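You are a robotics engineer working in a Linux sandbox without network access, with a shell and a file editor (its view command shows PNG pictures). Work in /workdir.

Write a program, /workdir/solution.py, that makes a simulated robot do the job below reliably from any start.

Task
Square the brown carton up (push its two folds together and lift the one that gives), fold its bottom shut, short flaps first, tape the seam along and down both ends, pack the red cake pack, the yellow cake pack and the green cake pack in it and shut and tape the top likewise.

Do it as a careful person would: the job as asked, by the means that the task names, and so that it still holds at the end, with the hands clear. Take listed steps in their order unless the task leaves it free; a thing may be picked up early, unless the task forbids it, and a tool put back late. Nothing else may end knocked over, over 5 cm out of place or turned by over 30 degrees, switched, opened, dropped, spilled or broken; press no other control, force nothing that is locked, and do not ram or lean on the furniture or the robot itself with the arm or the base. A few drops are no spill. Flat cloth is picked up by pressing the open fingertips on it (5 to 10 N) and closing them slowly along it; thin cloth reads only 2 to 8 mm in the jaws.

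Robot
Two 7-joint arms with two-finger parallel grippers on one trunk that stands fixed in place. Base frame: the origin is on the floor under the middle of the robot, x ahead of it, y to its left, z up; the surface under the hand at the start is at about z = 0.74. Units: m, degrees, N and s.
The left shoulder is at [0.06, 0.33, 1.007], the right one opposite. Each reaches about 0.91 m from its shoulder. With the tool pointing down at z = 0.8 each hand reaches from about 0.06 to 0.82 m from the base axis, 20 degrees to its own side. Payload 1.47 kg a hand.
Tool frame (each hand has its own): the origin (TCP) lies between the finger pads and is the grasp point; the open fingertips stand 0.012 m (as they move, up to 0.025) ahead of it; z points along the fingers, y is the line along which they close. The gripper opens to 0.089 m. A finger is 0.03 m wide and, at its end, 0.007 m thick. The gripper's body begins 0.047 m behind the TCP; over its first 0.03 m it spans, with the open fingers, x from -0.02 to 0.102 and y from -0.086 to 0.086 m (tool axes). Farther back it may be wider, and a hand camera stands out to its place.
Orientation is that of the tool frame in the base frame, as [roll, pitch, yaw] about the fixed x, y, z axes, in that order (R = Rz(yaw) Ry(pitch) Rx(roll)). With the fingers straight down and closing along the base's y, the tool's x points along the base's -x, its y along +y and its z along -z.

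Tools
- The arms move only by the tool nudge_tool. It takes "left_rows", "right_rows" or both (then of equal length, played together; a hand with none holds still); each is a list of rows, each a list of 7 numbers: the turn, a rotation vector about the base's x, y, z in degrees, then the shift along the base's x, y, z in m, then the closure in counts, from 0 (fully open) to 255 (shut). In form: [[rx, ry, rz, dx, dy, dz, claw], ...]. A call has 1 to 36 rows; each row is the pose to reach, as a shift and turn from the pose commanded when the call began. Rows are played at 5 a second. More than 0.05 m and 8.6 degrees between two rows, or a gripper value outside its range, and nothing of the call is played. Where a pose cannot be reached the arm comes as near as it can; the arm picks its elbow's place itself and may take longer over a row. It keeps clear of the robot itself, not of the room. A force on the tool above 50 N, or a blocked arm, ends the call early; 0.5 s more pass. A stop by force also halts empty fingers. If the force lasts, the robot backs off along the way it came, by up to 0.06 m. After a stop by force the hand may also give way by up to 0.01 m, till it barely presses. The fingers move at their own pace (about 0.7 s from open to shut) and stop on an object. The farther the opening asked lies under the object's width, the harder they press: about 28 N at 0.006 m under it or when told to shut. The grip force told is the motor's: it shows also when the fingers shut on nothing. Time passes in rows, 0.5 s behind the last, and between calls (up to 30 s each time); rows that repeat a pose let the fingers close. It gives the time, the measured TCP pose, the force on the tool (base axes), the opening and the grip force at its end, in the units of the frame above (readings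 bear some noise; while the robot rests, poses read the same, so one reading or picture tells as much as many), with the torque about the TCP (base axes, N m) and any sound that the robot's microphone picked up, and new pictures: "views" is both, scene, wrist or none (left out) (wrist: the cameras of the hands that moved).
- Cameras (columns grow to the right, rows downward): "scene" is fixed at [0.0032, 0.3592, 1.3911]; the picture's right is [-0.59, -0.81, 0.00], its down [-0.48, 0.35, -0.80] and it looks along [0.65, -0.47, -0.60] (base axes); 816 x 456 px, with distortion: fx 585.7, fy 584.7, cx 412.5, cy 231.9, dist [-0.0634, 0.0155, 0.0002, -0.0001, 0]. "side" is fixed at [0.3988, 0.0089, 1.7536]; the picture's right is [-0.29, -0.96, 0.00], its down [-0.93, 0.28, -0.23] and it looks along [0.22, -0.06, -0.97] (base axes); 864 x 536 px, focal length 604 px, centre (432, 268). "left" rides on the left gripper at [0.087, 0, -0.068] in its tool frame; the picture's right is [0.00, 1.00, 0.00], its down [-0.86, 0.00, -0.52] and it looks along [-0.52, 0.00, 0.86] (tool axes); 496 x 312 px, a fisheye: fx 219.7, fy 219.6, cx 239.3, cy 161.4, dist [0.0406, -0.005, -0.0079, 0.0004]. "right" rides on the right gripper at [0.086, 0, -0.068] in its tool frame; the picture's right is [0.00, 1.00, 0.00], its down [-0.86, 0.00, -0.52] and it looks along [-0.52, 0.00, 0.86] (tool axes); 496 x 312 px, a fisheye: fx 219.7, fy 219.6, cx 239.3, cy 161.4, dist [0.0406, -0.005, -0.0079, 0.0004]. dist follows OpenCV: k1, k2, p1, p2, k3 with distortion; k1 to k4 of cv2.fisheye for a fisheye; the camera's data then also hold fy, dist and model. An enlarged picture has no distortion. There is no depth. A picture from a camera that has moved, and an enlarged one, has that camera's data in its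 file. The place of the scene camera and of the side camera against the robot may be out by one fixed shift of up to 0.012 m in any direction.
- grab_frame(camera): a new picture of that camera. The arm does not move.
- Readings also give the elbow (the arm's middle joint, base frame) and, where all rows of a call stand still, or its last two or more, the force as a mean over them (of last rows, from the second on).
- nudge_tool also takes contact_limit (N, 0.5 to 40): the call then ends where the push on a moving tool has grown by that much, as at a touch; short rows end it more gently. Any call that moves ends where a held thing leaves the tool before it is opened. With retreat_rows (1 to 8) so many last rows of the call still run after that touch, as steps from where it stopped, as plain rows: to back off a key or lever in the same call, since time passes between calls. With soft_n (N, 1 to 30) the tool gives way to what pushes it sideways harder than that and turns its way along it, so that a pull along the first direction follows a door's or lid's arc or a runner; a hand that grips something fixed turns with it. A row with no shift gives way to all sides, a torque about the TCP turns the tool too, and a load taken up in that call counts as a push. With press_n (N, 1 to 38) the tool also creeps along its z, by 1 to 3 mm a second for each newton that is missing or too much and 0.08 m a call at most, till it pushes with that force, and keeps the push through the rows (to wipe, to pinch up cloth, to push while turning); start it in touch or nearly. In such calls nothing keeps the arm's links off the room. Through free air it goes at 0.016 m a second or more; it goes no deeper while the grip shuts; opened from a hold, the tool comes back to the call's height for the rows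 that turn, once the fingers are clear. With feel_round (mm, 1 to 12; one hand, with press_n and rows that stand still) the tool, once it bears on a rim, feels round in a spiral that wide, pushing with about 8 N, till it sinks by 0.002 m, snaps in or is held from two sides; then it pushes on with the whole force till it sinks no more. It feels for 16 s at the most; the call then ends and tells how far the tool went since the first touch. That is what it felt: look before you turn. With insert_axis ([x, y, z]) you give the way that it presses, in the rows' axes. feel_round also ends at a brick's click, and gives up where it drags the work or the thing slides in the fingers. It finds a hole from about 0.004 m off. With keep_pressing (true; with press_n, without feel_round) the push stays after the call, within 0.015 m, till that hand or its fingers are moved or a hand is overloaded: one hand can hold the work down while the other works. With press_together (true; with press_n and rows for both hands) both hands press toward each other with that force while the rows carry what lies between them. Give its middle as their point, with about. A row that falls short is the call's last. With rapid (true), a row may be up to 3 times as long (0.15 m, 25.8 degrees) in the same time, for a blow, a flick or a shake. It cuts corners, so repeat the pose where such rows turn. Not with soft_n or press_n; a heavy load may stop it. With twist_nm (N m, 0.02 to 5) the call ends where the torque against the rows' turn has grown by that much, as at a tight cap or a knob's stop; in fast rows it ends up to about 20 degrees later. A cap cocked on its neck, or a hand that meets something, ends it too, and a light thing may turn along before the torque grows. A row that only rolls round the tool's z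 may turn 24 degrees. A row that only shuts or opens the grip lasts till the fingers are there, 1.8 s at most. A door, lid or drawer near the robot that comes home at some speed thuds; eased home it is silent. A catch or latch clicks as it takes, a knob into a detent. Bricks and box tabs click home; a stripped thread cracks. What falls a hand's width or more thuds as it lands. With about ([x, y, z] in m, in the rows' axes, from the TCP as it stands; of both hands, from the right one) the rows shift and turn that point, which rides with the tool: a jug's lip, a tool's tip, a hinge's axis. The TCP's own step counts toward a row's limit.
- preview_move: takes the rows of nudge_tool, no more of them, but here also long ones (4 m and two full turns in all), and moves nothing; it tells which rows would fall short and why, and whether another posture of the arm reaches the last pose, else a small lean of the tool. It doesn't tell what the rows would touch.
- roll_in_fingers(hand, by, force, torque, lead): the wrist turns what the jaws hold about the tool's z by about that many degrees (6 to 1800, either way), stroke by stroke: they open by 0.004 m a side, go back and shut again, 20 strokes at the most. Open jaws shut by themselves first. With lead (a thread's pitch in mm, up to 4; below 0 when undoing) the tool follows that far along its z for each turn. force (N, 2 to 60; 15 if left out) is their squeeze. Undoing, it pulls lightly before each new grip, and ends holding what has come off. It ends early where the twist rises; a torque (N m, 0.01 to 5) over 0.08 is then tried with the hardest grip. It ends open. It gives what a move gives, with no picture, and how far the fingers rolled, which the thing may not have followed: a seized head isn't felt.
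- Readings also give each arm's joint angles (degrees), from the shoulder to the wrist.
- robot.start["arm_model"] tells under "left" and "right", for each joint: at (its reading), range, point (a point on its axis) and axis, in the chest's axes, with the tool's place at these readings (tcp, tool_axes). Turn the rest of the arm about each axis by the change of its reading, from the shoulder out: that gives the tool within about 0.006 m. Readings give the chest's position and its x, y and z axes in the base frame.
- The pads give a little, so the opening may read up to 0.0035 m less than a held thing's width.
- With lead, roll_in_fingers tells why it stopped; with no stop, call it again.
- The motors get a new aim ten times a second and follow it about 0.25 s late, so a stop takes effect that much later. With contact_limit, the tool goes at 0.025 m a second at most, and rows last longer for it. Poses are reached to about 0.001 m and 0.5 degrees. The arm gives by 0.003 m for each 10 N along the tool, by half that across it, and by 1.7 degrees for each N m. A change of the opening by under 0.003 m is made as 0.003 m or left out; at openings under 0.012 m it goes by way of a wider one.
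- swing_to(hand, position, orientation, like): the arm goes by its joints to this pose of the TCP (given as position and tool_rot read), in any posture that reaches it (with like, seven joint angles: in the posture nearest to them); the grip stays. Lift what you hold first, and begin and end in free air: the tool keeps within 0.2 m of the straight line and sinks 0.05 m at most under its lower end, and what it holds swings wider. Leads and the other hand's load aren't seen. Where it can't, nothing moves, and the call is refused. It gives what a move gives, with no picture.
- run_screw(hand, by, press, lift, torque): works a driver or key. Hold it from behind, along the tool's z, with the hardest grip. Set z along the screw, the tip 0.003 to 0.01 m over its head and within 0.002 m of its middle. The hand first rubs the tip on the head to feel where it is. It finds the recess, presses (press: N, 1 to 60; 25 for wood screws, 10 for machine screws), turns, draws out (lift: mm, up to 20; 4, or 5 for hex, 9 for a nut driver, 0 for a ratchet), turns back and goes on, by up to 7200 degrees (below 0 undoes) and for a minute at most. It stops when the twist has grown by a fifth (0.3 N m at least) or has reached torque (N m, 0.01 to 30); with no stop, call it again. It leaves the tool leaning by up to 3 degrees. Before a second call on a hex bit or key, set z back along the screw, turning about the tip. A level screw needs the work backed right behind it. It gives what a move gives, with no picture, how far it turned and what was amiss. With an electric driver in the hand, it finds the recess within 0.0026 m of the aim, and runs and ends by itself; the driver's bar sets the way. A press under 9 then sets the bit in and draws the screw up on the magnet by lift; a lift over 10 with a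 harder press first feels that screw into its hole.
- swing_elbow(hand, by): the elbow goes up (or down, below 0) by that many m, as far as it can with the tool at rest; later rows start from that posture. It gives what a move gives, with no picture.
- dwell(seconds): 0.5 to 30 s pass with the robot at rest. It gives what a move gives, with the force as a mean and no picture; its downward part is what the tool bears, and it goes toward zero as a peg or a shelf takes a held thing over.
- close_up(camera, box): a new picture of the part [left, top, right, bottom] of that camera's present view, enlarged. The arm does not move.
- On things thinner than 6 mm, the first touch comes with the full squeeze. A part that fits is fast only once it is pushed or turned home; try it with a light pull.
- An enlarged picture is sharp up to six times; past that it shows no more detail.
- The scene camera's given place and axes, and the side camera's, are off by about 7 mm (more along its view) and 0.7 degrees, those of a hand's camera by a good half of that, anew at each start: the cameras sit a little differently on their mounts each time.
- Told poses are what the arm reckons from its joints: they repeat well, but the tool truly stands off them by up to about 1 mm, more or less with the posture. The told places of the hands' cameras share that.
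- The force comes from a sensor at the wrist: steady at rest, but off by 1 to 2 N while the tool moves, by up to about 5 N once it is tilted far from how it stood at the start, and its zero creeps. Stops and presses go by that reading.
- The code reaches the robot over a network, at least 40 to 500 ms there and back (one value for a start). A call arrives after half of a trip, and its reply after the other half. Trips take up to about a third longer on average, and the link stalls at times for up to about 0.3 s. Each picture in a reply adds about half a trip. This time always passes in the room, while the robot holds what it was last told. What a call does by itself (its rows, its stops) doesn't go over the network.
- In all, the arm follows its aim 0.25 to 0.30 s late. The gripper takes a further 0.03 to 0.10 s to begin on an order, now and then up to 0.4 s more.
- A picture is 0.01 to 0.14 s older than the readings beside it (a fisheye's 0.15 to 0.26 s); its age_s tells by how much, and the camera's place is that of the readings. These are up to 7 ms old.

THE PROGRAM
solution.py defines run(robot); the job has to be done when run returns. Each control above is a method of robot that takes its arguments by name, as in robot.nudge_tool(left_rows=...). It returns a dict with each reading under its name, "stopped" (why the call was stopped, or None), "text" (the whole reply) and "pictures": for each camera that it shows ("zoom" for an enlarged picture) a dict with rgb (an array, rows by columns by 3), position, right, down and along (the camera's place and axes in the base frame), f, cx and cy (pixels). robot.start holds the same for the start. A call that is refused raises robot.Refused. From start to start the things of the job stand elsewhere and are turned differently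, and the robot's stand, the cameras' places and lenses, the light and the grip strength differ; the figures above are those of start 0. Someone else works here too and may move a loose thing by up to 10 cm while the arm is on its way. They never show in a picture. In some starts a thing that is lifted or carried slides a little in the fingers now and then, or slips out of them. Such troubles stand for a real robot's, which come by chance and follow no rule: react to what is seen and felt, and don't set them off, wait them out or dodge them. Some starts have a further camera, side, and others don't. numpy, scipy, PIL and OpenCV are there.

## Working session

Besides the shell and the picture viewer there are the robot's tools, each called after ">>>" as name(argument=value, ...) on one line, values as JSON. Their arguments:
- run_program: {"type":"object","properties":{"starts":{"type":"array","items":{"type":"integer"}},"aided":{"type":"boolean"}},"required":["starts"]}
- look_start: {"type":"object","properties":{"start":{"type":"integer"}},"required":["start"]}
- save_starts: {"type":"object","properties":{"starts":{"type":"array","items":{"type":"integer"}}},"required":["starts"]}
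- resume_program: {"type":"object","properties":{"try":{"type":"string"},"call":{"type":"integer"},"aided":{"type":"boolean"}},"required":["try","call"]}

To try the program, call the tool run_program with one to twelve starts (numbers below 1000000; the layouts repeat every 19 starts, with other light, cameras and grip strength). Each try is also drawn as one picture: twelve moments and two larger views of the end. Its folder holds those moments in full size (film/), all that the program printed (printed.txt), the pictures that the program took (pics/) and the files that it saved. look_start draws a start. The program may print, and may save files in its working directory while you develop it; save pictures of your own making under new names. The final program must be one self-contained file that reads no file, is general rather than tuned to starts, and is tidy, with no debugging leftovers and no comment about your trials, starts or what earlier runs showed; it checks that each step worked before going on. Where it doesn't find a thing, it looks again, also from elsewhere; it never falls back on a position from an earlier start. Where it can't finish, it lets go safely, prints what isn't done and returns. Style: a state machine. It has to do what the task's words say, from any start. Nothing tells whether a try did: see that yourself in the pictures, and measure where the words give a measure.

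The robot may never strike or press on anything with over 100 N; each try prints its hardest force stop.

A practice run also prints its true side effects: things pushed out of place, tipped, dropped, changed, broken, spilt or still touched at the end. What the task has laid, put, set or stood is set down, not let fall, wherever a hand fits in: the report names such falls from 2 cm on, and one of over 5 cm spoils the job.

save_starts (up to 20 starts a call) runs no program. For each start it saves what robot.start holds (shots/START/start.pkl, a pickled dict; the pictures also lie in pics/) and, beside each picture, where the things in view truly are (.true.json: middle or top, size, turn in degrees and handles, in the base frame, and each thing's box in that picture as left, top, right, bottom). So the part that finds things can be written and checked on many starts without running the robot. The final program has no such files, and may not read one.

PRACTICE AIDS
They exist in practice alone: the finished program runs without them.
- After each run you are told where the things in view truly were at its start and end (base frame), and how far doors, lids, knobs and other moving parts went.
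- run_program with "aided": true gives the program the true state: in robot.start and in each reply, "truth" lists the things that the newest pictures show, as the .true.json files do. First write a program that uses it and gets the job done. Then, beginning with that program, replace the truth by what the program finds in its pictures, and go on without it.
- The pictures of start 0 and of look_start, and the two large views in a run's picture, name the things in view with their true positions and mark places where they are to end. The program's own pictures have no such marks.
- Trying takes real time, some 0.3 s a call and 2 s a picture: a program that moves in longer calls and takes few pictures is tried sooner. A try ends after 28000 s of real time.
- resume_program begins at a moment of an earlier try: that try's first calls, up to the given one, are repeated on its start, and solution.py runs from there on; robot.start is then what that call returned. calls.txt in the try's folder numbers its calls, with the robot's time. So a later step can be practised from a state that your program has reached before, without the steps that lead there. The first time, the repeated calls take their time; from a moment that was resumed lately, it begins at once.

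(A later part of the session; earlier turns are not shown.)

```bash
cd /workdir; grep TEXT runs/053_start15/log.txt | cut -c1-1500; wc -l dev/f_*.py
```

```text
TEXT {'right_rows': 15} [  0.      0.      0.     -0.017   0.038   0.1   255.   ] time_s: 1190.1
TEXT {'right_rows': 3} [  0.     0.     0.     0.     0.     0.03 255.  ] time_s: 1191.6
TEXT {'left_rows': 4} 0 time_s: 1193.1
    91 dev/f_arm.py
   132 dev/f_dbg.py
   561 dev/f_eyes.py
   340 dev/f_hands.py
   142 dev/f_head.py
  1044 dev/f_job.py
  2310 total
```

```bash
cd /workdir; cat dev/f_hands.py
```

```text
def shifted(pose, shift):
    return pose._replace(p=pose.p + shift)


def tips_on(point, normal, R, claw):
    """The pose that sets the fingertips, centred over the point, against a plane through it."""
    reach = 0.015 * abs(normal @ R[:, 0]) + (opening(claw) / 2 + 0.007) * abs(normal @ R[:, 1])
    return Pose(point + normal * reach - R[:, 2] * fingertip(claw), R, claw)


def edge_at(point, R, side, claw):
    """The pose that has the fingertips' edge at the point: the edge on the camera's side (1) or on the other (-1)."""
    return Pose(point - R @ [side * 0.015, 0, fingertip(claw)], R, claw)


def ball_gap(balls, others):
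    """From each ball to the nearest of the others."""
    least = np.ones(balls.shape[:-1])
    centres = np.ascontiguousarray(balls[..., :3])
    squares = np.einsum('...i,...i', centres, centres)
    for other in others:
        least = np.minimum(least, np.sqrt(np.abs(squares - centres @ (2 * other[:3]) + other[:3] @ other[:3])) - other[3])
    return least - balls[..., 3]


def clearance(balls, avoid, near, beside):
    """The least gap for each set of an arm's balls. The fingers may come closer to all things, and touch the near ones."""
    gap = distance(balls[..., :3], avoid) - balls[..., 3]
    gap[:, :FINGERS] += 0.02
    rest = balls[:, FINGERS:]
    gap[:, FINGERS:] = np.minimum(gap[:, FINGERS:], distance(rest[..., :3], near) - rest[..., 3] + 0.012)
    return np.minimum(gap, ball_gap(balls, beside)).min(1)


def comfort(margin):
    return np.interp(margin, [-0.2, 0, 0.3, 1, 1.5], [-4, -1, 0.3, 1, 1.1])


class Hands:
    """Both arms: what they were last told, what they report, and how they get about."""

    def __init__(self, robot):
        self.robot, self.reading, self.heard = robot, robot.start, ''
        self.arms = {h: Arm(robot.start, h) for h in HANDS}
        self.aim = {h: self.pose(h, claw_for(self.width(h))) for h in HANDS}
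        self.load = {h: () for h in HANDS}
        self.chance, self.effort, self.table = np.random.default_rng(0), 1, None

    def call(self, name, **arguments):
        reply = getattr(self.robot, name)(**arguments)
        if 'left_position' in reply:
            self.reading = reply
        self.heard += str(reply.get('heard') or '')
        return reply

    def pose(self, hand, claw=None):
        return Pose(np.array(self.reading[hand + '_position']),
                    Rotation.from_euler('xyz', self.reading[hand + '_tool_rot'], degrees=True).as_matrix(),
                    self.aim[hand].claw if claw is None else claw)

    def joints(self, hand):
        return np.array(self.reading[hand + '_joint angles'])

    def force(self, hand):
        return np.array(self.reading[hand + '_force'])

    def width(self, hand):
        return self.reading[hand + '_width']

    def squeezes(self, hand):
        return self.reading[hand + '_finger_force'] > 3 and self.width(hand) > 0.004

    def balls(self, hand):
        return self.arms[hand].balls(self.joints(hand), self.aim[hand].claw, self.load[hand])[0]

    @contextlib.contextmanager
    def laden(self, hand, load):
        """For a while, reckon with this load in the hand."""
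        real, self.load[hand] = self.load[hand], load
        try:
            yield
        finally:
            self.load[hand] = real

    def wait(self, seconds):
        self.call('dwell', seconds=seconds)

    def move(self, speed, touch=None, **ways):
        """Lead the hands through their lists of poses, together. With touch, tell whether a push that hard ended it."""
        rows = {h: [self.aim[h]] for h in ways}
        for k in range(max(map(len, ways.values()))):
            legs = {h: (rows[h][-1], way[min(k, len(way) - 1)]) for h, way in ways.items()}
            turns = {h: Rotation.from_matrix(b.R @ a.R.T) for h, (a, b) in legs.items()}
            count = int(np.ceil(max(max(1, 5 * np.linalg.norm(b.p - a.p) / speed, np.degrees(turns[h].magnitude()) / 7)
                                    for h, (a, b) in legs.items()) - 1e-6))
            for h, (a, b) in legs.items():
                rows[h] += [Pose(a.p + f * (b.p - a.p), Rotation.from_rotvec(f * turns[h].as_rotvec()).as_matrix() @ a.R,
                                 round(a.claw + f * (b.claw - a.claw))) for f in np.arange(1, count + 1) / count]
        rows = {h: way[1:] for h, way in rows.items()}
        while all(rows.values()):
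            played = min(36, *map(len, rows.values()))
            reply = self.call('nudge_tool', **({'contact_limit': touch} if touch else {}), **{
                h + '_rows': [[*Rotation.from_matrix(R @ self.aim[h].R.T).as_rotvec(degrees=True).tolist(),
                               *(p - self.aim[h].p).tolist(), int(claw)] for p, R, claw in way[:played]]
                for h, way in rows.items()})
            stop, short = reply['stopped'], any('short' in key for key in reply)
            if stop:
                played = int((re.findall(r'row (\d+)', stop) or [played])[0])
            self.aim.update({h: way[max(played, 1) - 1] for h, way in rows.items()})
            if stop or short:
                missed = max(np.linalg.norm(self.pose(h).p - self.aim[h].p) for h in rows)
                self.aim = {h: self.pose(h) if h in rows or 'force' in str(stop) else self.aim[h] for h in HANDS}
                if stop and touch and 'as was asked' in stop:
                    return True
                if (stop and ('left the tool' not in stop or any(len(self.load[h]) for h in rows))) or missed > 0.04:
                    raise Trouble(stop or 'a hand could not reach its place')
                return self.move(speed, touch, **{h: way[played - 1:] for h, way in rows.items()}) if stop else False
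            rows = {h: way[played:] for h, way in rows.items()}
        return False

    def shift(self, hand, shift, speed=0.1, touch=None):
        return self.move(speed, touch, **{hand: [shifted(self.aim[hand], shift)]})

    def grip(self, hand, claw):
        self.move(0.1, **{hand: [self.aim[hand]._replace(claw=claw)] * 2})

    def push(self, hand, direction, zero):
        """How hard the hand pushes that way, beyond the force read when it was free."""
        return (zero - self.force(hand)) @ direction

    def press(self, hand, direction, force, zero, give=0.0007, widest=1.0):
        """Step forth or back along the direction till the hand pushes that hard, and tell how far it went.

        give is how far the hand yields to one newton. It goes no farther once its jaws are pried wider than widest."""
        gone = 0
        for _ in range(10):
            missing = force - self.push(hand, direction, zero)
            if -0.3 * force < missing < (0.1 if self.width(hand) < widest else 0.4) * force:
                break
            step = np.clip(missing * give, -4 * give, 0.002 + 0.3 * give * force)
            gone += step
            require(abs(gone) <= 0.013 + 1.5 * give * force, f'the {hand} hand did not meet what it was to press on')
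            self.shift(hand, step * direction, 0.03)
        return gone

    def plans(self, hand, options, make, avoid, near=None, beside=None, like=None, seeds=24):
        """For each option, make gives a list of poses: these as ways for the arm, those that it can follow best first.

        The arm keeps off the boxes in avoid. For each pose, near holds boxes that only the fingers may touch, and
        beside the other arm's balls. A posture like the given one, or else like the present one, is preferred."""
        arm, options = self.arms[hand], list(options)
        ways = [make(*option) for option in options]
        starts = np.array([self.joints(hand) if like is None else like, *arm.seeds[:seeds * self.effort]])
        owner, q = np.repeat(np.arange(len(ways)), len(starts)), np.tile(starts, (len(ways), 1))
        postures, margins = np.zeros((len(q), 0, 7)), np.full((len(q), 4), 1.5)
        for k, poses in enumerate(zip(*ways)):
            q, error = arm.solve(np.array([x.p for x in poses])[owner], np.array([x.R for x in poses])[owner], q, 8 if k else 25)
            balls = arm.balls(q, poses[0].claw, self.load[hand])
            margins = np.minimum(margins, np.column_stack([np.full(len(q), 1.5), *arm.ease(q, balls), 1.5 - error / 0.001]))
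            able = margins.min(1) > -0.2
            margins[able, 0] = np.minimum(margins[able, 0], clearance(balls[able], avoid, near[k] if near else (),
                                                                      beside[k] if beside else ()) / 0.03)
            keep = margins.min(1) > -0.2
            if not keep.any():
                return []
            postures = np.concatenate([postures, q[:, None]], 1)
            owner, q, postures, margins = owner[keep], q[keep], postures[keep], margins[keep]
        joints = arm.forward(postures[:, 0])[2]
        scores = (comfort(margins).sum(1) + 4 * np.minimum(joints[:, 3, 2], 1.24) - 0.4 * (postures[:, 0, 5] < 0)
                  - (0.003 if like is None else 0.01) * np.abs(postures[:, 0] - starts[0]).max(1))
        kinds = np.column_stack([owner, np.rint(joints[:, 5] / 0.08)])
        ranked = np.argsort(-scores)
        best = ranked[np.sort(np.unique(kinds[ranked], axis=0, return_index=True)[1])][:150]
        balls = np.stack([arm.balls(postures[best, k], pose.claw, self.load[hand]) for k, pose in enumerate(ways[0])], 1)
        return [Way(ways[owner[i]], postures[i], b, options[owner[i]], margins[i], scores[i]) for i, b in zip(best, balls)]

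    def plan(self, hand, *arguments, **named):
        ways = self.plans(hand, *arguments, **named)
        require(ways, f'the {hand} arm has no clear way for the next move')
        return ways[0]

    @staticmethod
    def pair(lefts, rights):
        """Of these ways for the two arms, the two that go best together."""
        def swept(way):
            return np.vstack(way.balls[[0, len(way.balls) // 2, -1]])

        require(lefts and rights, 'an arm has no clear way for the next move')
        balls, scores = np.array([swept(way) for way in rights]), np.array([way.score for way in rights])
        best, chosen = -np.inf, None
        for left in lefts:
            if left.score + scores[0] + comfort(np.inf) > best:
                margins = ball_gap(balls, swept(left)).min(1) / 0.03
                totals = np.where(margins > -0.2, left.score + scores + comfort(margins), -np.inf)
                if totals.max() > best:
                    best, chosen = totals.max(), {'left': left, 'right': rights[totals.argmax()]}
        require(chosen, 'the arms have no clear way beside each other')
        return chosen

    def swing(self, hand, goal, stride=45):
        """Go to a posture by the joints, in strides so short that the robot takes no way of its own."""
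        begin = self.joints(hand)
        for q in np.linspace(begin, goal, int(np.abs(goal - begin).max() / stride) + 2)[1:]:
            (p,), (R,), _, _ = self.arms[hand].forward(q)
            try:
                reply = self.call('swing_to', hand=hand, position=p.tolist(), like=q.tolist(),
                                  orientation=Rotation.from_matrix(R).as_euler('xyz', degrees=True).tolist())
            except self.robot.Refused:
                require(stride > 12, f'the {hand} arm cannot swing there')
                self.swing(hand, q, stride / 2)
                continue
            self.aim[hand] = self.pose(hand) if reply['stopped'] else Pose(p, R, self.aim[hand].claw)
            require(not reply['stopped'], reply['stopped'])

    def gaps(self, hand, balls, avoid):
        """For each set of an arm's balls, how far it is from the boxes, from the other arm and from the robot's trunk."""
        gap = np.minimum(distance(balls[..., :3], avoid) - balls[..., 3], ball_gap(balls, self.balls(OTHER[hand])))
        return np.minimum(gap, np.minimum(balls[..., 0] + 0.02, 1.6 - balls[..., 2])).min(1)

    def airy(self, hand, postures, avoid, claw, ends, wanted):
        """Which postures keep the arm as far from all things as wanted, or else as far as it is at these ends of its way."""
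        gaps = self.gaps(hand, self.arms[hand].balls(np.vstack([*ends, postures]), claw, self.load[hand]), avoid)
        return gaps[len(ends):] > min([wanted, *(gaps[:len(ends)] - 0.003)])

    def toll(self, hand, a, b, avoid, claw, steps=16, wary=False):
        """For each pair of postures: the length of the swing between them, and a heavy charge for coming near to things.

        If wary, also a charge for having the load high up or near to the table's edge."""
        arm, load = self.arms[hand], self.load[hand]
        a, b = np.broadcast_arrays(a, b)
        q, length = np.linspace(a, b, steps).reshape(-1, 7), np.abs(a - b).max(-1).ravel()
        balls = arm.balls(q, min(claw, self.aim[hand].claw), load)
        gap = self.gaps(hand, balls, avoid).reshape(steps, -1)
        wanted = np.minimum(np.linspace(gap[0], gap[-1], steps) - 0.005, 0.03 if len(load) else 0.05)
        charge = 100 * shortfall(gap, wanted).max(0) + 1000 * shortfall(gap, np.minimum(wanted, 0.005)).max(0)
        charge += 0.3 * shortfall(gap[[0, -1]], 0.03 if len(load) else 0.05).sum(0) * shortfall(30, length)
        if len(load):
            charge += 2 * shortfall(0.5, arm.forward(q)[1][:, 2, 2]).reshape(steps, -1).max(0)
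        if wary:
            centre = balls[:, -LINKS - len(load):-LINKS, :3].mean(1)
            risk = 30 * (centre[:, 2] - TABLE) ** 2 + 20 * shortfall(inside(centre, self.table), 0.16)
            charge += risk.reshape(steps, -1).mean(0) * (length + 10) / 150
        return (charge + length / 300 + 0.15 * (length > 0.5)).reshape(a.shape[:-1])

    def handiest(self, hand, ways, posture, avoid, end=0):
        """Of the best of these ways, the one that has the wariest route for the load between one end and a posture."""
        def cost(way):
            route = self.lowered(hand, np.array([way.postures[end], posture]), avoid)
            return self.toll(hand, route[:-1], route[1:], avoid, 255, wary=True).sum() - way.score

        require(ways, f'the {hand} arm has no clear way for the next move')
        distinct = []
        for way in ways:
            if way.score > ways[0].score - 1 and all(np.abs(way.postures[0] - w.postures[0]).max() > 50 for w in distinct):
                distinct.append(way)
        return min(distinct[:5], key=cost)

    def route(self, hand, first, last, avoid, claw):
        """Postures that lead through free air: straight by the joints, or lifted, or by a posture between."""
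        arm = self.arms[hand]
        inward = unit([-0.3, 0.5 * np.sign(arm.shoulder[1]), 0])
        lifts = np.array([0 * Z, 0.06 * Z, 0.13 * Z, 0.06 * (Z + inward), 0.13 * (Z + inward), 0.22 * (Z + inward)])

        def lifted(q):
            p, R, _, _ = arm.forward(q)
            found, error = arm.solve(p + lifts, R, np.tile(q, (len(lifts), 1)))
            return found[(error < 0.001) & self.airy(hand, found, avoid, claw, [q], 0.04)]

        def cost(a, b):
            return self.toll(hand, a, b, avoid, claw)

        outs, ins = lifted(first), lifted(last)
        leave, arrive = cost(first, outs), cost(last, ins)
        totals = leave[:, None] + cost(outs[:, None], ins) + arrive
        i, j = np.unravel_index(totals.argmin(), totals.shape)
        total, vias = totals.min(), [outs[i], ins[j]]
        for spread, good in ((25, 0.9), (40, 2), (60, 4)):
            if total > np.abs(first - last).max() / 300 + good:
                middles = np.clip(self.chance.normal((first + last) / 2, spread, (150, 7)), arm.low + 5, arm.high - 5)
                middles = np.vstack([outs[0], middles[self.airy(hand, middles, avoid, claw, [], 0.045)]])
                middles = middles[np.argsort(-np.minimum(*arm.ease(middles, arm.balls(middles, claw))))[:40]]
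                ahead, behind = leave + cost(outs, middles[:, None]), arrive + cost(ins, middles[:, None])
                k = (ahead.min(1) + behind.min(1)).argmin()
                if ahead[k].min() + behind[k].min() < total:
                    total, vias = ahead[k].min() + behind[k].min(), [outs[ahead[k].argmin()], middles[k], ins[behind[k].argmin()]]
        return np.array([first, *vias, last])

    def low_postures(self, hand, first, last, avoid, count=900):
        """Postures about the way between two others that have the load just clear of what is under it."""
        arm, load, chance = self.arms[hand], self.load[hand], self.chance
        p, R, _, _ = arm.forward(np.array([first, last]))
        own, centre, share = np.vstack([hand_balls(255), load]), load[:, :3].mean(0), chance.uniform(0, 1, (count, 1))
        spin = Rotation.from_matrix(R[1] @ R[0].T).as_rotvec()
        spins = np.array([spin, spin - 2 * np.pi * unit(spin + 1e-9) * (spin @ spin > 5)])[np.arange(count) % 2]
        turns = np.clip(chance.normal(share, 0.2), 0, 1) * spins + chance.normal(0, 0.12, (count, 3))
        axes, (begin, end) = Rotation.from_rotvec(turns).as_matrix() @ R[0], p + R @ centre
        places = chance.normal(begin + share * (end - begin), 0.06) - axes @ centre
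        places[:, 2] = TABLE + 0.04 - (axes[:, 2] @ own[:, :3].T - own[:, 3]).min(1)
        for _ in range(12):
            gap = distance(places[:, None] + own[:, :3] @ axes.transpose(0, 2, 1), avoid) - own[:, 3]
            places[:, 2] += 0.02 * (gap.min(1) < 0.036)
        q, error = arm.solve(places, axes, chance.normal(first + share * (last - first), 25), 20)
        easy = np.minimum(*arm.ease(q, arm.balls(q, 255))) > 0.1
        return q[(error < 0.01) & easy & self.airy(hand, q, avoid, 255, [], 0.033)][:300]

    def lowered(self, hand, route, avoid):
        """The wariest route for a loaded arm through a web of low postures and those of this route."""
        route = np.vstack([*(np.linspace(a, b, 4)[:3] for a, b in zip(route, route[1:])), route[-1]])
        route = route[self.airy(hand, route, avoid, 255, route[[0, -1]], 0.02)]
        nodes = np.vstack([route, self.low_postures(hand, route[0], route[-1], avoid)])
        for neighbours, steps in ((10, 6), (30, 16)):
            apart, end = np.abs(nodes[:, None] - nodes).max(-1), len(route) - 1
            linked = apart.argsort().argsort() <= neighbours
            linked[[0, end]] |= apart[[0, end]] < 70
            linked[range(end), range(1, end + 1)] = True
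            i, j = np.nonzero(np.triu(linked | linked.T, 1))
            tolls = np.zeros(apart.shape)
            tolls[i, j] = self.toll(hand, nodes[i], nodes[j], avoid, 255, steps, True) + 1e-6
            onward, chain = dijkstra(tolls, False, end, True)[1], [0]
            while chain[-1] != end:
                chain.append(onward[chain[-1]])
            route = nodes = nodes[chain]
        return route

    def travel(self, hand, way, avoid):
        """Go through free air to the beginning of a way."""
        first, last, claw = self.joints(hand), way.postures[0], way.poses[0].claw
        if np.abs(first - last).max() > 1:
            route = self.route(hand, first, last, avoid, claw)
            if len(self.load[hand]):
                route = self.lowered(hand, route, avoid)
            require(self.toll(hand, route[:-1], route[1:], avoid, claw).sum() < 10,
                    f'the {hand} arm has no clear way to the next place')
            for begin, goal in zip(route, route[1:]):
                if np.abs(goal - begin).max() > 0.5:
                    self.swing(hand, goal)
        if claw != self.aim[hand].claw or np.linalg.norm(way.poses[0].p - self.aim[hand].p) > 0.001:
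            self.move(0.1, **{hand: way.poses[:1] * 2})
```

```bash
cd /workdir; cat runs/053_start15/log.txt | cut -c1-600 | head -40; cat dev/f_dbg.py
```

```text
== tape call 637 t=0 cpu=1
   feel [-0.002 -0.001  1.055  0.002] q0.81/84
    plan left (0.03, -40, 60, 180) [0.5 1.5 1.5 1.5] [-28.  65.  73. 105.   0.  35. -86.]
    plan left (0.075, 25, -1) [1.5 0.9 1.5 1.5] [-10.  10.  57. 122.  -0.  29. -21.]
      [641] swing right [  -4.   26.  -25.  122.  115.   30. -129.] -> [ -36.   34.   36.   82.  162.  -36. -110.] 6.4s gaps 0.036 0.161 GOT [ -39.   35.   40.   82.  158.  -36. -107.]
   fit Carton[ 0.473 -0.166][-66.8  90.1  87.   87.   58.4  58.4] q0.92/103
   feel [-0.002  0.     0.989  0.002] q0.71/84
      [653] nudge t=1122 L[ 0.439 -0.091  0.865] F[ 0.7 -0.4  8.2] w0.0564 g1 
      [654] nudge t=1123 L[ 0.439 -0.091  0.86 ] F[ 0.7 -1.4  9. ] w0.0564 g1 
      [655] nudge t=1125 L[ 0.439 -0.091  0.859] F[-3.   3.7 20.2] w0.0584 g7 
      [656] nudge t=1126 R[ 0.565 -0.384  0.972] F[-0.9 -0.1 -3.7] w0.0220 g22 
      [657] nudge t=1127 R[ 0.564 -0.38   0.972] F[-0.3 -0.6 -3.1] w0.0220 g22 
      [658] nudge t=1128 R[ 0.562 -0.376  0.972] F[ 0.6 -3.  -3.5] w0.0220 g22 
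      [659] nudge t=1129 R[ 0.56  -0.373  0.972] F[ 1.4 -4.2 -3.3] w0.0220 g22 heard=rip
      [660] nudge t=1130 R[ 0.56  -0.371  0.972] F[ 1.5 -5.4 -2.8] w0.0220 g22 
      [661] nudge t=1131 R[ 0.56  -0.371  0.973] F[ 1.8 -5.1 -3.7] w0.0224 g22 heard=rip
      [662] nudge t=1132 R[ 0.559 -0.37   0.972] F[ 1.7 -5.7 -2.8] w0.0224 g22 
      [663] nudge t=1134 R[ 0.558 -0.369  1.019] F[ 1.9 -5.2 -4. ] w0.0224 g22 heard=rip, snap, rip
      [664] nudge t=1135 R[ 0.559 -0.369  1.019] F[ 1.5 -5.7 -3.4] w0.0224 g22 
      [665] nudge t=1138 R[ 0.556 -0.363  1.042] F[-0.4 -0.7 -3.4] w0.0220 g22 
      [666] nudge t=1138 R[ 0.556 -0.363  1.039] F[-0.6 -0.3 -3.3] w0.0220 g22 
      [667] nudge t=1139 R[ 0.556 -0.363  1.035] F[-0.4 -0.4 -3.2] w0.0220 g22 
      [668] nudge t=1140 R[ 0.556 -0.363  1.034] F[-0.3 -0.6  0.7] w0.0220 g22 heard=rip
      [669] nudge t=1141 R[ 0.556 -0.363  1.032] F[ 0.  -0.6  2.2] w0.0220 g22 
      [670] nudge t=1142 R[ 0.556 -0.363  1.032] F[ 0.  -0.8  2.2] w0.0220 g22 
      [671] nudge t=1143 R[ 0.556 -0.363  1.031] F[-0.2 -0.9  3.7] w0.0220 g22 
      [672] nudge t=1146 R[ 0.527 -0.297  1.05 ] F[-0.2 -1.3  3.3] w0.0220 g21 heard=rip, rip
      [673] nudge t=1149 R[ 0.496 -0.225  1.062] F[ 0.5 -0.7  4.2] w0.0220 g22 heard=rip, rip
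      [674] nudge t=1151 L[ 0.433 -0.078  0.879] F[-0.3  0.3  0.8] w0.0560 g0 stopped=stopped in row 4 (left hand): the held thing left the tool; the commanded pose is now the measured one
      [675] nudge t=1152 L[ 0.429 -0.071  0.898] F[0.1 0.3 1. ] w0.0560 g0 
      [676] swing left [-12.  13.  58. 130.  -4.  19. -20.] -> [-25.   3.  71. 126.  12.  30. -30.] 1.3s gaps -0.003 0.057 GOT [-22.   2.  68. 126.  13.  30. -31.]
      [678] swing left [-22.   2.  68. 126.  13.  30. -31.] -> [-28.  65.  73. 105.   0.  35. -86.] 3.0s gaps 0.011 0.053 
      [679] nudge t=1158 L[ 0.523 -0.094  0.899] F[0.  0.4 0.9] w0.0100 g0 
      [680] nudge t=1159 L[ 0.513 -0.098  0.864] F[-0.2  0.6  0.8] w0.0100 g0 
      [681] nudge t=1160 L[ 0.513 -0.098  0.86 ] F[-1.4  2.4  6.1] w0.0100 g0 
      [682] nudge t=1162 L[ 0.513 -0.098  0.86 ] F[-2.9  5.4 15.6] w0.0104 g1 
      [683] nudge t=1162 L[ 0.513 -0.098  0.86 ] F[-3.   6.4 20.4] w0.0104 g1 
      [684] nudge t=1163 R[ 0.496 -0.225  1.062] F[-0.1 -0.6  1.5] w0.0220 g22 
      [685] nudge t=1164 R[ 0.495 -0.225  1.062] F[ 0.2 -0.4  3. ] w0.0220 g22 
      [686] nudge t=1168 R[ 0.454 -0.133  1.062] F[ 0.  -1.4  5.5] w0.0220 g22 heard=rip, rip


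# ======== practice shim
import sys, builtins, pickle, base64, zlib, time, traceback
np.set_printoptions(precision=3, suppress=True, linewidth=200)
_log = open('log.txt', 'w', buffering=1)
_dump = open('dump.pkl', 'wb')
def print(*a): builtins.print(*a, file=_log)
def plain(o):
    if isinstance(o, (Thing, Camera)): return ('@', type(o).__name__, {k: plain(v) for k, v in o.__dict__.items() if k not in ('marks', 'kinds')})
    if isinstance(o, Pose): return ('@', 'Pose', tuple(o))
    if type(o) is dict: return {k: plain(v) for k, v in o.items()}
    if type(o) is list: return [plain(v) for v in o]
    return o
def unplain(o):
    if type(o) is tuple and len(o) == 3 and isinstance(o[0], str) and o[0] == '@':
        if o[1] == 'Pose': return Pose(*o[2])
        c = globals()[o[1]]; x = c.__new__(c); d = unplain(o[2]); x.__dict__.update(d)
        if isinstance(x, Held) and 'side' not in d: x.side, x.rolled, x.hangs, x.width = 1, EYE, False, 2 * x.thing.parts()[0][1][1, 4]
        if isinstance(x, Held) and len(d['numbers']) == 3: d['numbers'] = np.array([*d['numbers'], 0])
        if isinstance(x, Gun):
            if len(d['numbers']) == 3: d['numbers'] = np.array([*d['numbers'], 0, 0, 0])
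            Gun.__init__(x, *d['numbers'][:3]); x.__dict__.update(d)
        elif isinstance(x, Thing): Thing.__init__(x, *d['numbers']); x.__dict__.update(d)
        if isinstance(x, Held): x.marks = x.thing.marks
        return x
    if type(o) is dict: return {k: unplain(v) for k, v in o.items()}
    if type(o) is list: return [unplain(v) for v in o]
    return o
def true_carton(T):
    T = {n.replace('brown carton ', ''): t for n, t in T.items() if 'carton' in n and 'leaf' not in n}
    ang = lambda n: np.radians(T[n]['now'])
    th = [ang(n) for n in ('left wall', 'right wall') if n in T] + [np.pi - ang(n) for n in ('back wall',) if n in T]
    if not th: return ''
    th = th[0]; d = .08 * np.array([np.cos(th), 0, np.sin(th)])
    M = {'brown carton': -d - .0015 * Z, 'back wall': d + .0015 * Z, 'left wall': -.1065 * X, 'right wall': .1065 * X}
    for w, c, n, hy in (('front', M['brown carton'], Z, .0457), ('back', M['back wall'], -Z, .0457), ('left', M['left wall'], np.cross(Y, d / .08), .0417), ('right', M['right wall'], -np.cross(Y, d / .08), .0417)):
        for e, s in (('bottom', -1), ('top', 1)):
            k = f'{w} {e} flap'
            if k in T: M[k] = c + s * hy * Y + .0407 * (s * Y * np.cos(ang(k)) + n * np.sin(ang(k)))
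    ks = [k for k in M if k in T]
    if len(ks) < 3: return ''
    A = np.array([M[k] for k in ks]); B = np.array([T[k]['centre'] for k in ks])
    R = Rotation.align_vectors(B - B.mean(0), A - A.mean(0))[0].as_matrix(); C = B.mean(0) - R @ A.mean(0)
    O = C - R @ (d * X)
    return 'C%s O%s yaw %.1f up %s tilt %.1f th %.1f ' % (C, O[:2], bearing(R[:, 0]), R[2].round(0), np.degrees(np.arccos(min(1, np.abs(R[2]).max()))), np.degrees(th)) + ' '.join(''.join(x[0] for x in n.split()[:2]) + '=%.0f' % T[n]['now'] for n in sorted(T) if 'flap' in n and abs(T[n]['now']) > .5)
class Spy:
    def __init__(s, robot, n): s.r, s.n, s.start, s.Refused, s.truth, s.t = robot, n, dict(robot.start), robot.Refused, {}, 0
    def __getattr__(s, name):
        def call(**k):
            try: r = getattr(s.r, name)(**k)
            except s.Refused as e:
                print(f'      refused {name} {k.get("hand")}: {str(e)[:150]}'); raise
            s.n += 1; s.t = r.get('time_s', s.t)
            s.truth.update({t['name']: t for t in r.get('truth') or []})
            extra = ' '.join(f'{a}={str(v)[:160]}' for a, v in r.items() if v and (a in ('stopped', 'heard') or 'short' in a))
            if name == 'nudge_tool' or extra:
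                print(f'      [{s.n}] {name[:5]} t={s.t:.0f}', *(f"{h[0].upper()}{np.array(r[h + '_position'])} F{np.round(r[h + '_force'], 1)} w{r[h + '_width']:.4f} g{r[h + '_finger_force']:.0f}" for h in HANDS if h + '_rows' in k or k.get('hand') == h), extra)
            if name == 'grab_frame': s.pic[k['camera']] = s.n
            return r
        return call
    pic = {}
class Halt(Exception): pass
def tell(t): return f'{getattr(t, "colour", type(t).__name__)}{t.numbers.round(4) if len(t.numbers) < 4 else t.numbers[:2].round(4)}{"" if len(t.numbers) < 4 else t.numbers[2:].round(3 if isinstance(t, Gun) else 1)} q{t.quality:.2f}/{t.seen}'
def snapshot(job):
    return plain({k: v for k, v in job.__dict__.items() if k != 'hands' and not callable(v)}), plain({k: getattr(job.hands, k) for k in ('aim', 'load')})
def run(robot):
    snap = pickle.loads(zlib.decompress(base64.b64decode(SNAP))) if 'SNAP' in globals() else None
    spy = Spy(robot, snap['n'] if snap else 0)
    if snap: spy.start.update(snap['model'])
    model = {k: spy.start[k] for k in ('arm_model', 'chest axes', 'chest position')}
    job = Job(spy); stops = dict(globals().get('STOP', {}))
    if snap:
        job.__dict__.update(unplain(snap['job'][0])); job.hands.__dict__.update(unplain(snap['job'][1]))
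        job.hands.table = job.table
        same = {t.name: t for t in (job.carton, job.gun, *job.packs)}
        if job.held: job.held.thing = same[job.held.thing.name]
        if job.slipped: job.slipped = same[job.slipped.name]
    def put(**k): pickle.dump(k, _dump); _dump.flush()
    def state(name):
        f = getattr(job, name)
        def g():
            print(f'== {name} call {spy.n} t={spy.t:.0f} cpu={time.process_time():.0f}')
            put(kind='state', state=name, n=spy.n, model=model, job=snapshot(job), joints={h: job.hands.joints(h) for h in HANDS})
            if name in stops:
                stops[name] -= 1
                if stops[name] < 0: raise Halt
            return f()
        setattr(job, name, g)
    for name in STATES: state(name)
    views, sight, plan, pair, feel = job.views, job.sight, job.hands.plan, job.hands.pair, job.feel
    def v(*h):
        spy.truth = {}; V = views(*h)
        put(kind='views', n={x: spy.pic[x] for x in h}, balls=np.vstack([job.hands.balls(x) for x in HANDS]), job=snapshot(job), truth=spy.truth, pictures={x: {k: a for k, a in w.picture.items() if k != 'rgb'} for x, w in zip(h, V)})
        if spy.truth: print('   true', [spy.pic[x] for x in h], true_carton(spy.truth), *(f"{n.split()[0]}{t['centre']}{t['yaw']:.0f}" + (f"/{t['tilt']}" if t.get('tilt') else '') for n, t in spy.truth.items() if 'pack' in n or 'gun' in n))
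        return V
    def u(V, thing, *a, **k):
        r = sight(V, thing, *a, **k)
        if thing is job.carton or r.found() or sys._getframe(1).f_code.co_name != 'notice': print('   fit', tell(r))
        return r
    def fl():
        feel(); print('   feel', job.held.numbers.round(4), f'q{job.held.quality:.2f}/{job.held.seen}')
    job.feel = fl
    fetch = job.fetch_gun
    def fg():
        print('   fallen', tell(job.gun)); return fetch()
    job.fetch_gun = fg
    if 'EXTRA' in globals(): EXTRA(job, spy)
    def show(h, w):
        if len(w.poses) > 1: print('    plan', h, w.option, w.margins.round(1), w.postures[0].round(0))
    def p(h, *a, **k):
        w = plan(h, *a, **k); show(h, w); return w
    def pr(*a):
        c = pair(*a)
        for h in c: show(h, c[h])
        return c
    swing = job.hands.swing
    def sw(h, q, *a, **k):
        H = job.hands; q0 = H.joints(h); t0 = spy.t; B = H.arms[h].balls(np.linspace(q0, q, 30), H.aim[h].claw, H.load[h])
        gaps = (distance(B[..., :3], job.room()) - B[..., 3]).min(), ball_gap(B, H.balls(OTHER[h])).min()
        try: swing(h, q, *a, **k)
        finally:
            off = np.abs(H.joints(h) - q).max()
            if off > 3 or min(gaps) < .015 or 'SWINGS' in globals(): print(f'      [{spy.n}] swing {h} {q0.round(0)} -> {q.round(0)} {spy.t - t0:.1f}s gaps {gaps[0]:.3f} {gaps[1]:.3f}', f'GOT {H.joints(h).round(0)}' * int(off > 3))
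    job.hands.swing = sw
    job.views, job.sight, job.hands.plan, job.hands.pair = v, u, p, pr
    try: job.run(*([snap['state']] if snap else []))
    except Halt: pass
    except Exception: print(traceback.format_exc()[-1500:])
    print(f'== end call {spy.n} t={spy.t:.0f} cpu={time.process_time():.0f}', *map(tell, [*job.loose(), job.leaflet]), *(c.numbers for c in job.cameras.values()), dict(job.count))
    put(kind='state', state='end', n=spy.n, model=model, job=snapshot(job))
STATES = 'survey make_room bring_carton square true_up turn_over fold_short fold_long take_gun tape return_gun check_tape spread_flaps check_packs push_pack pack recover take_stock find_gun topple_gun fetch_gun find_pack'.split()
```

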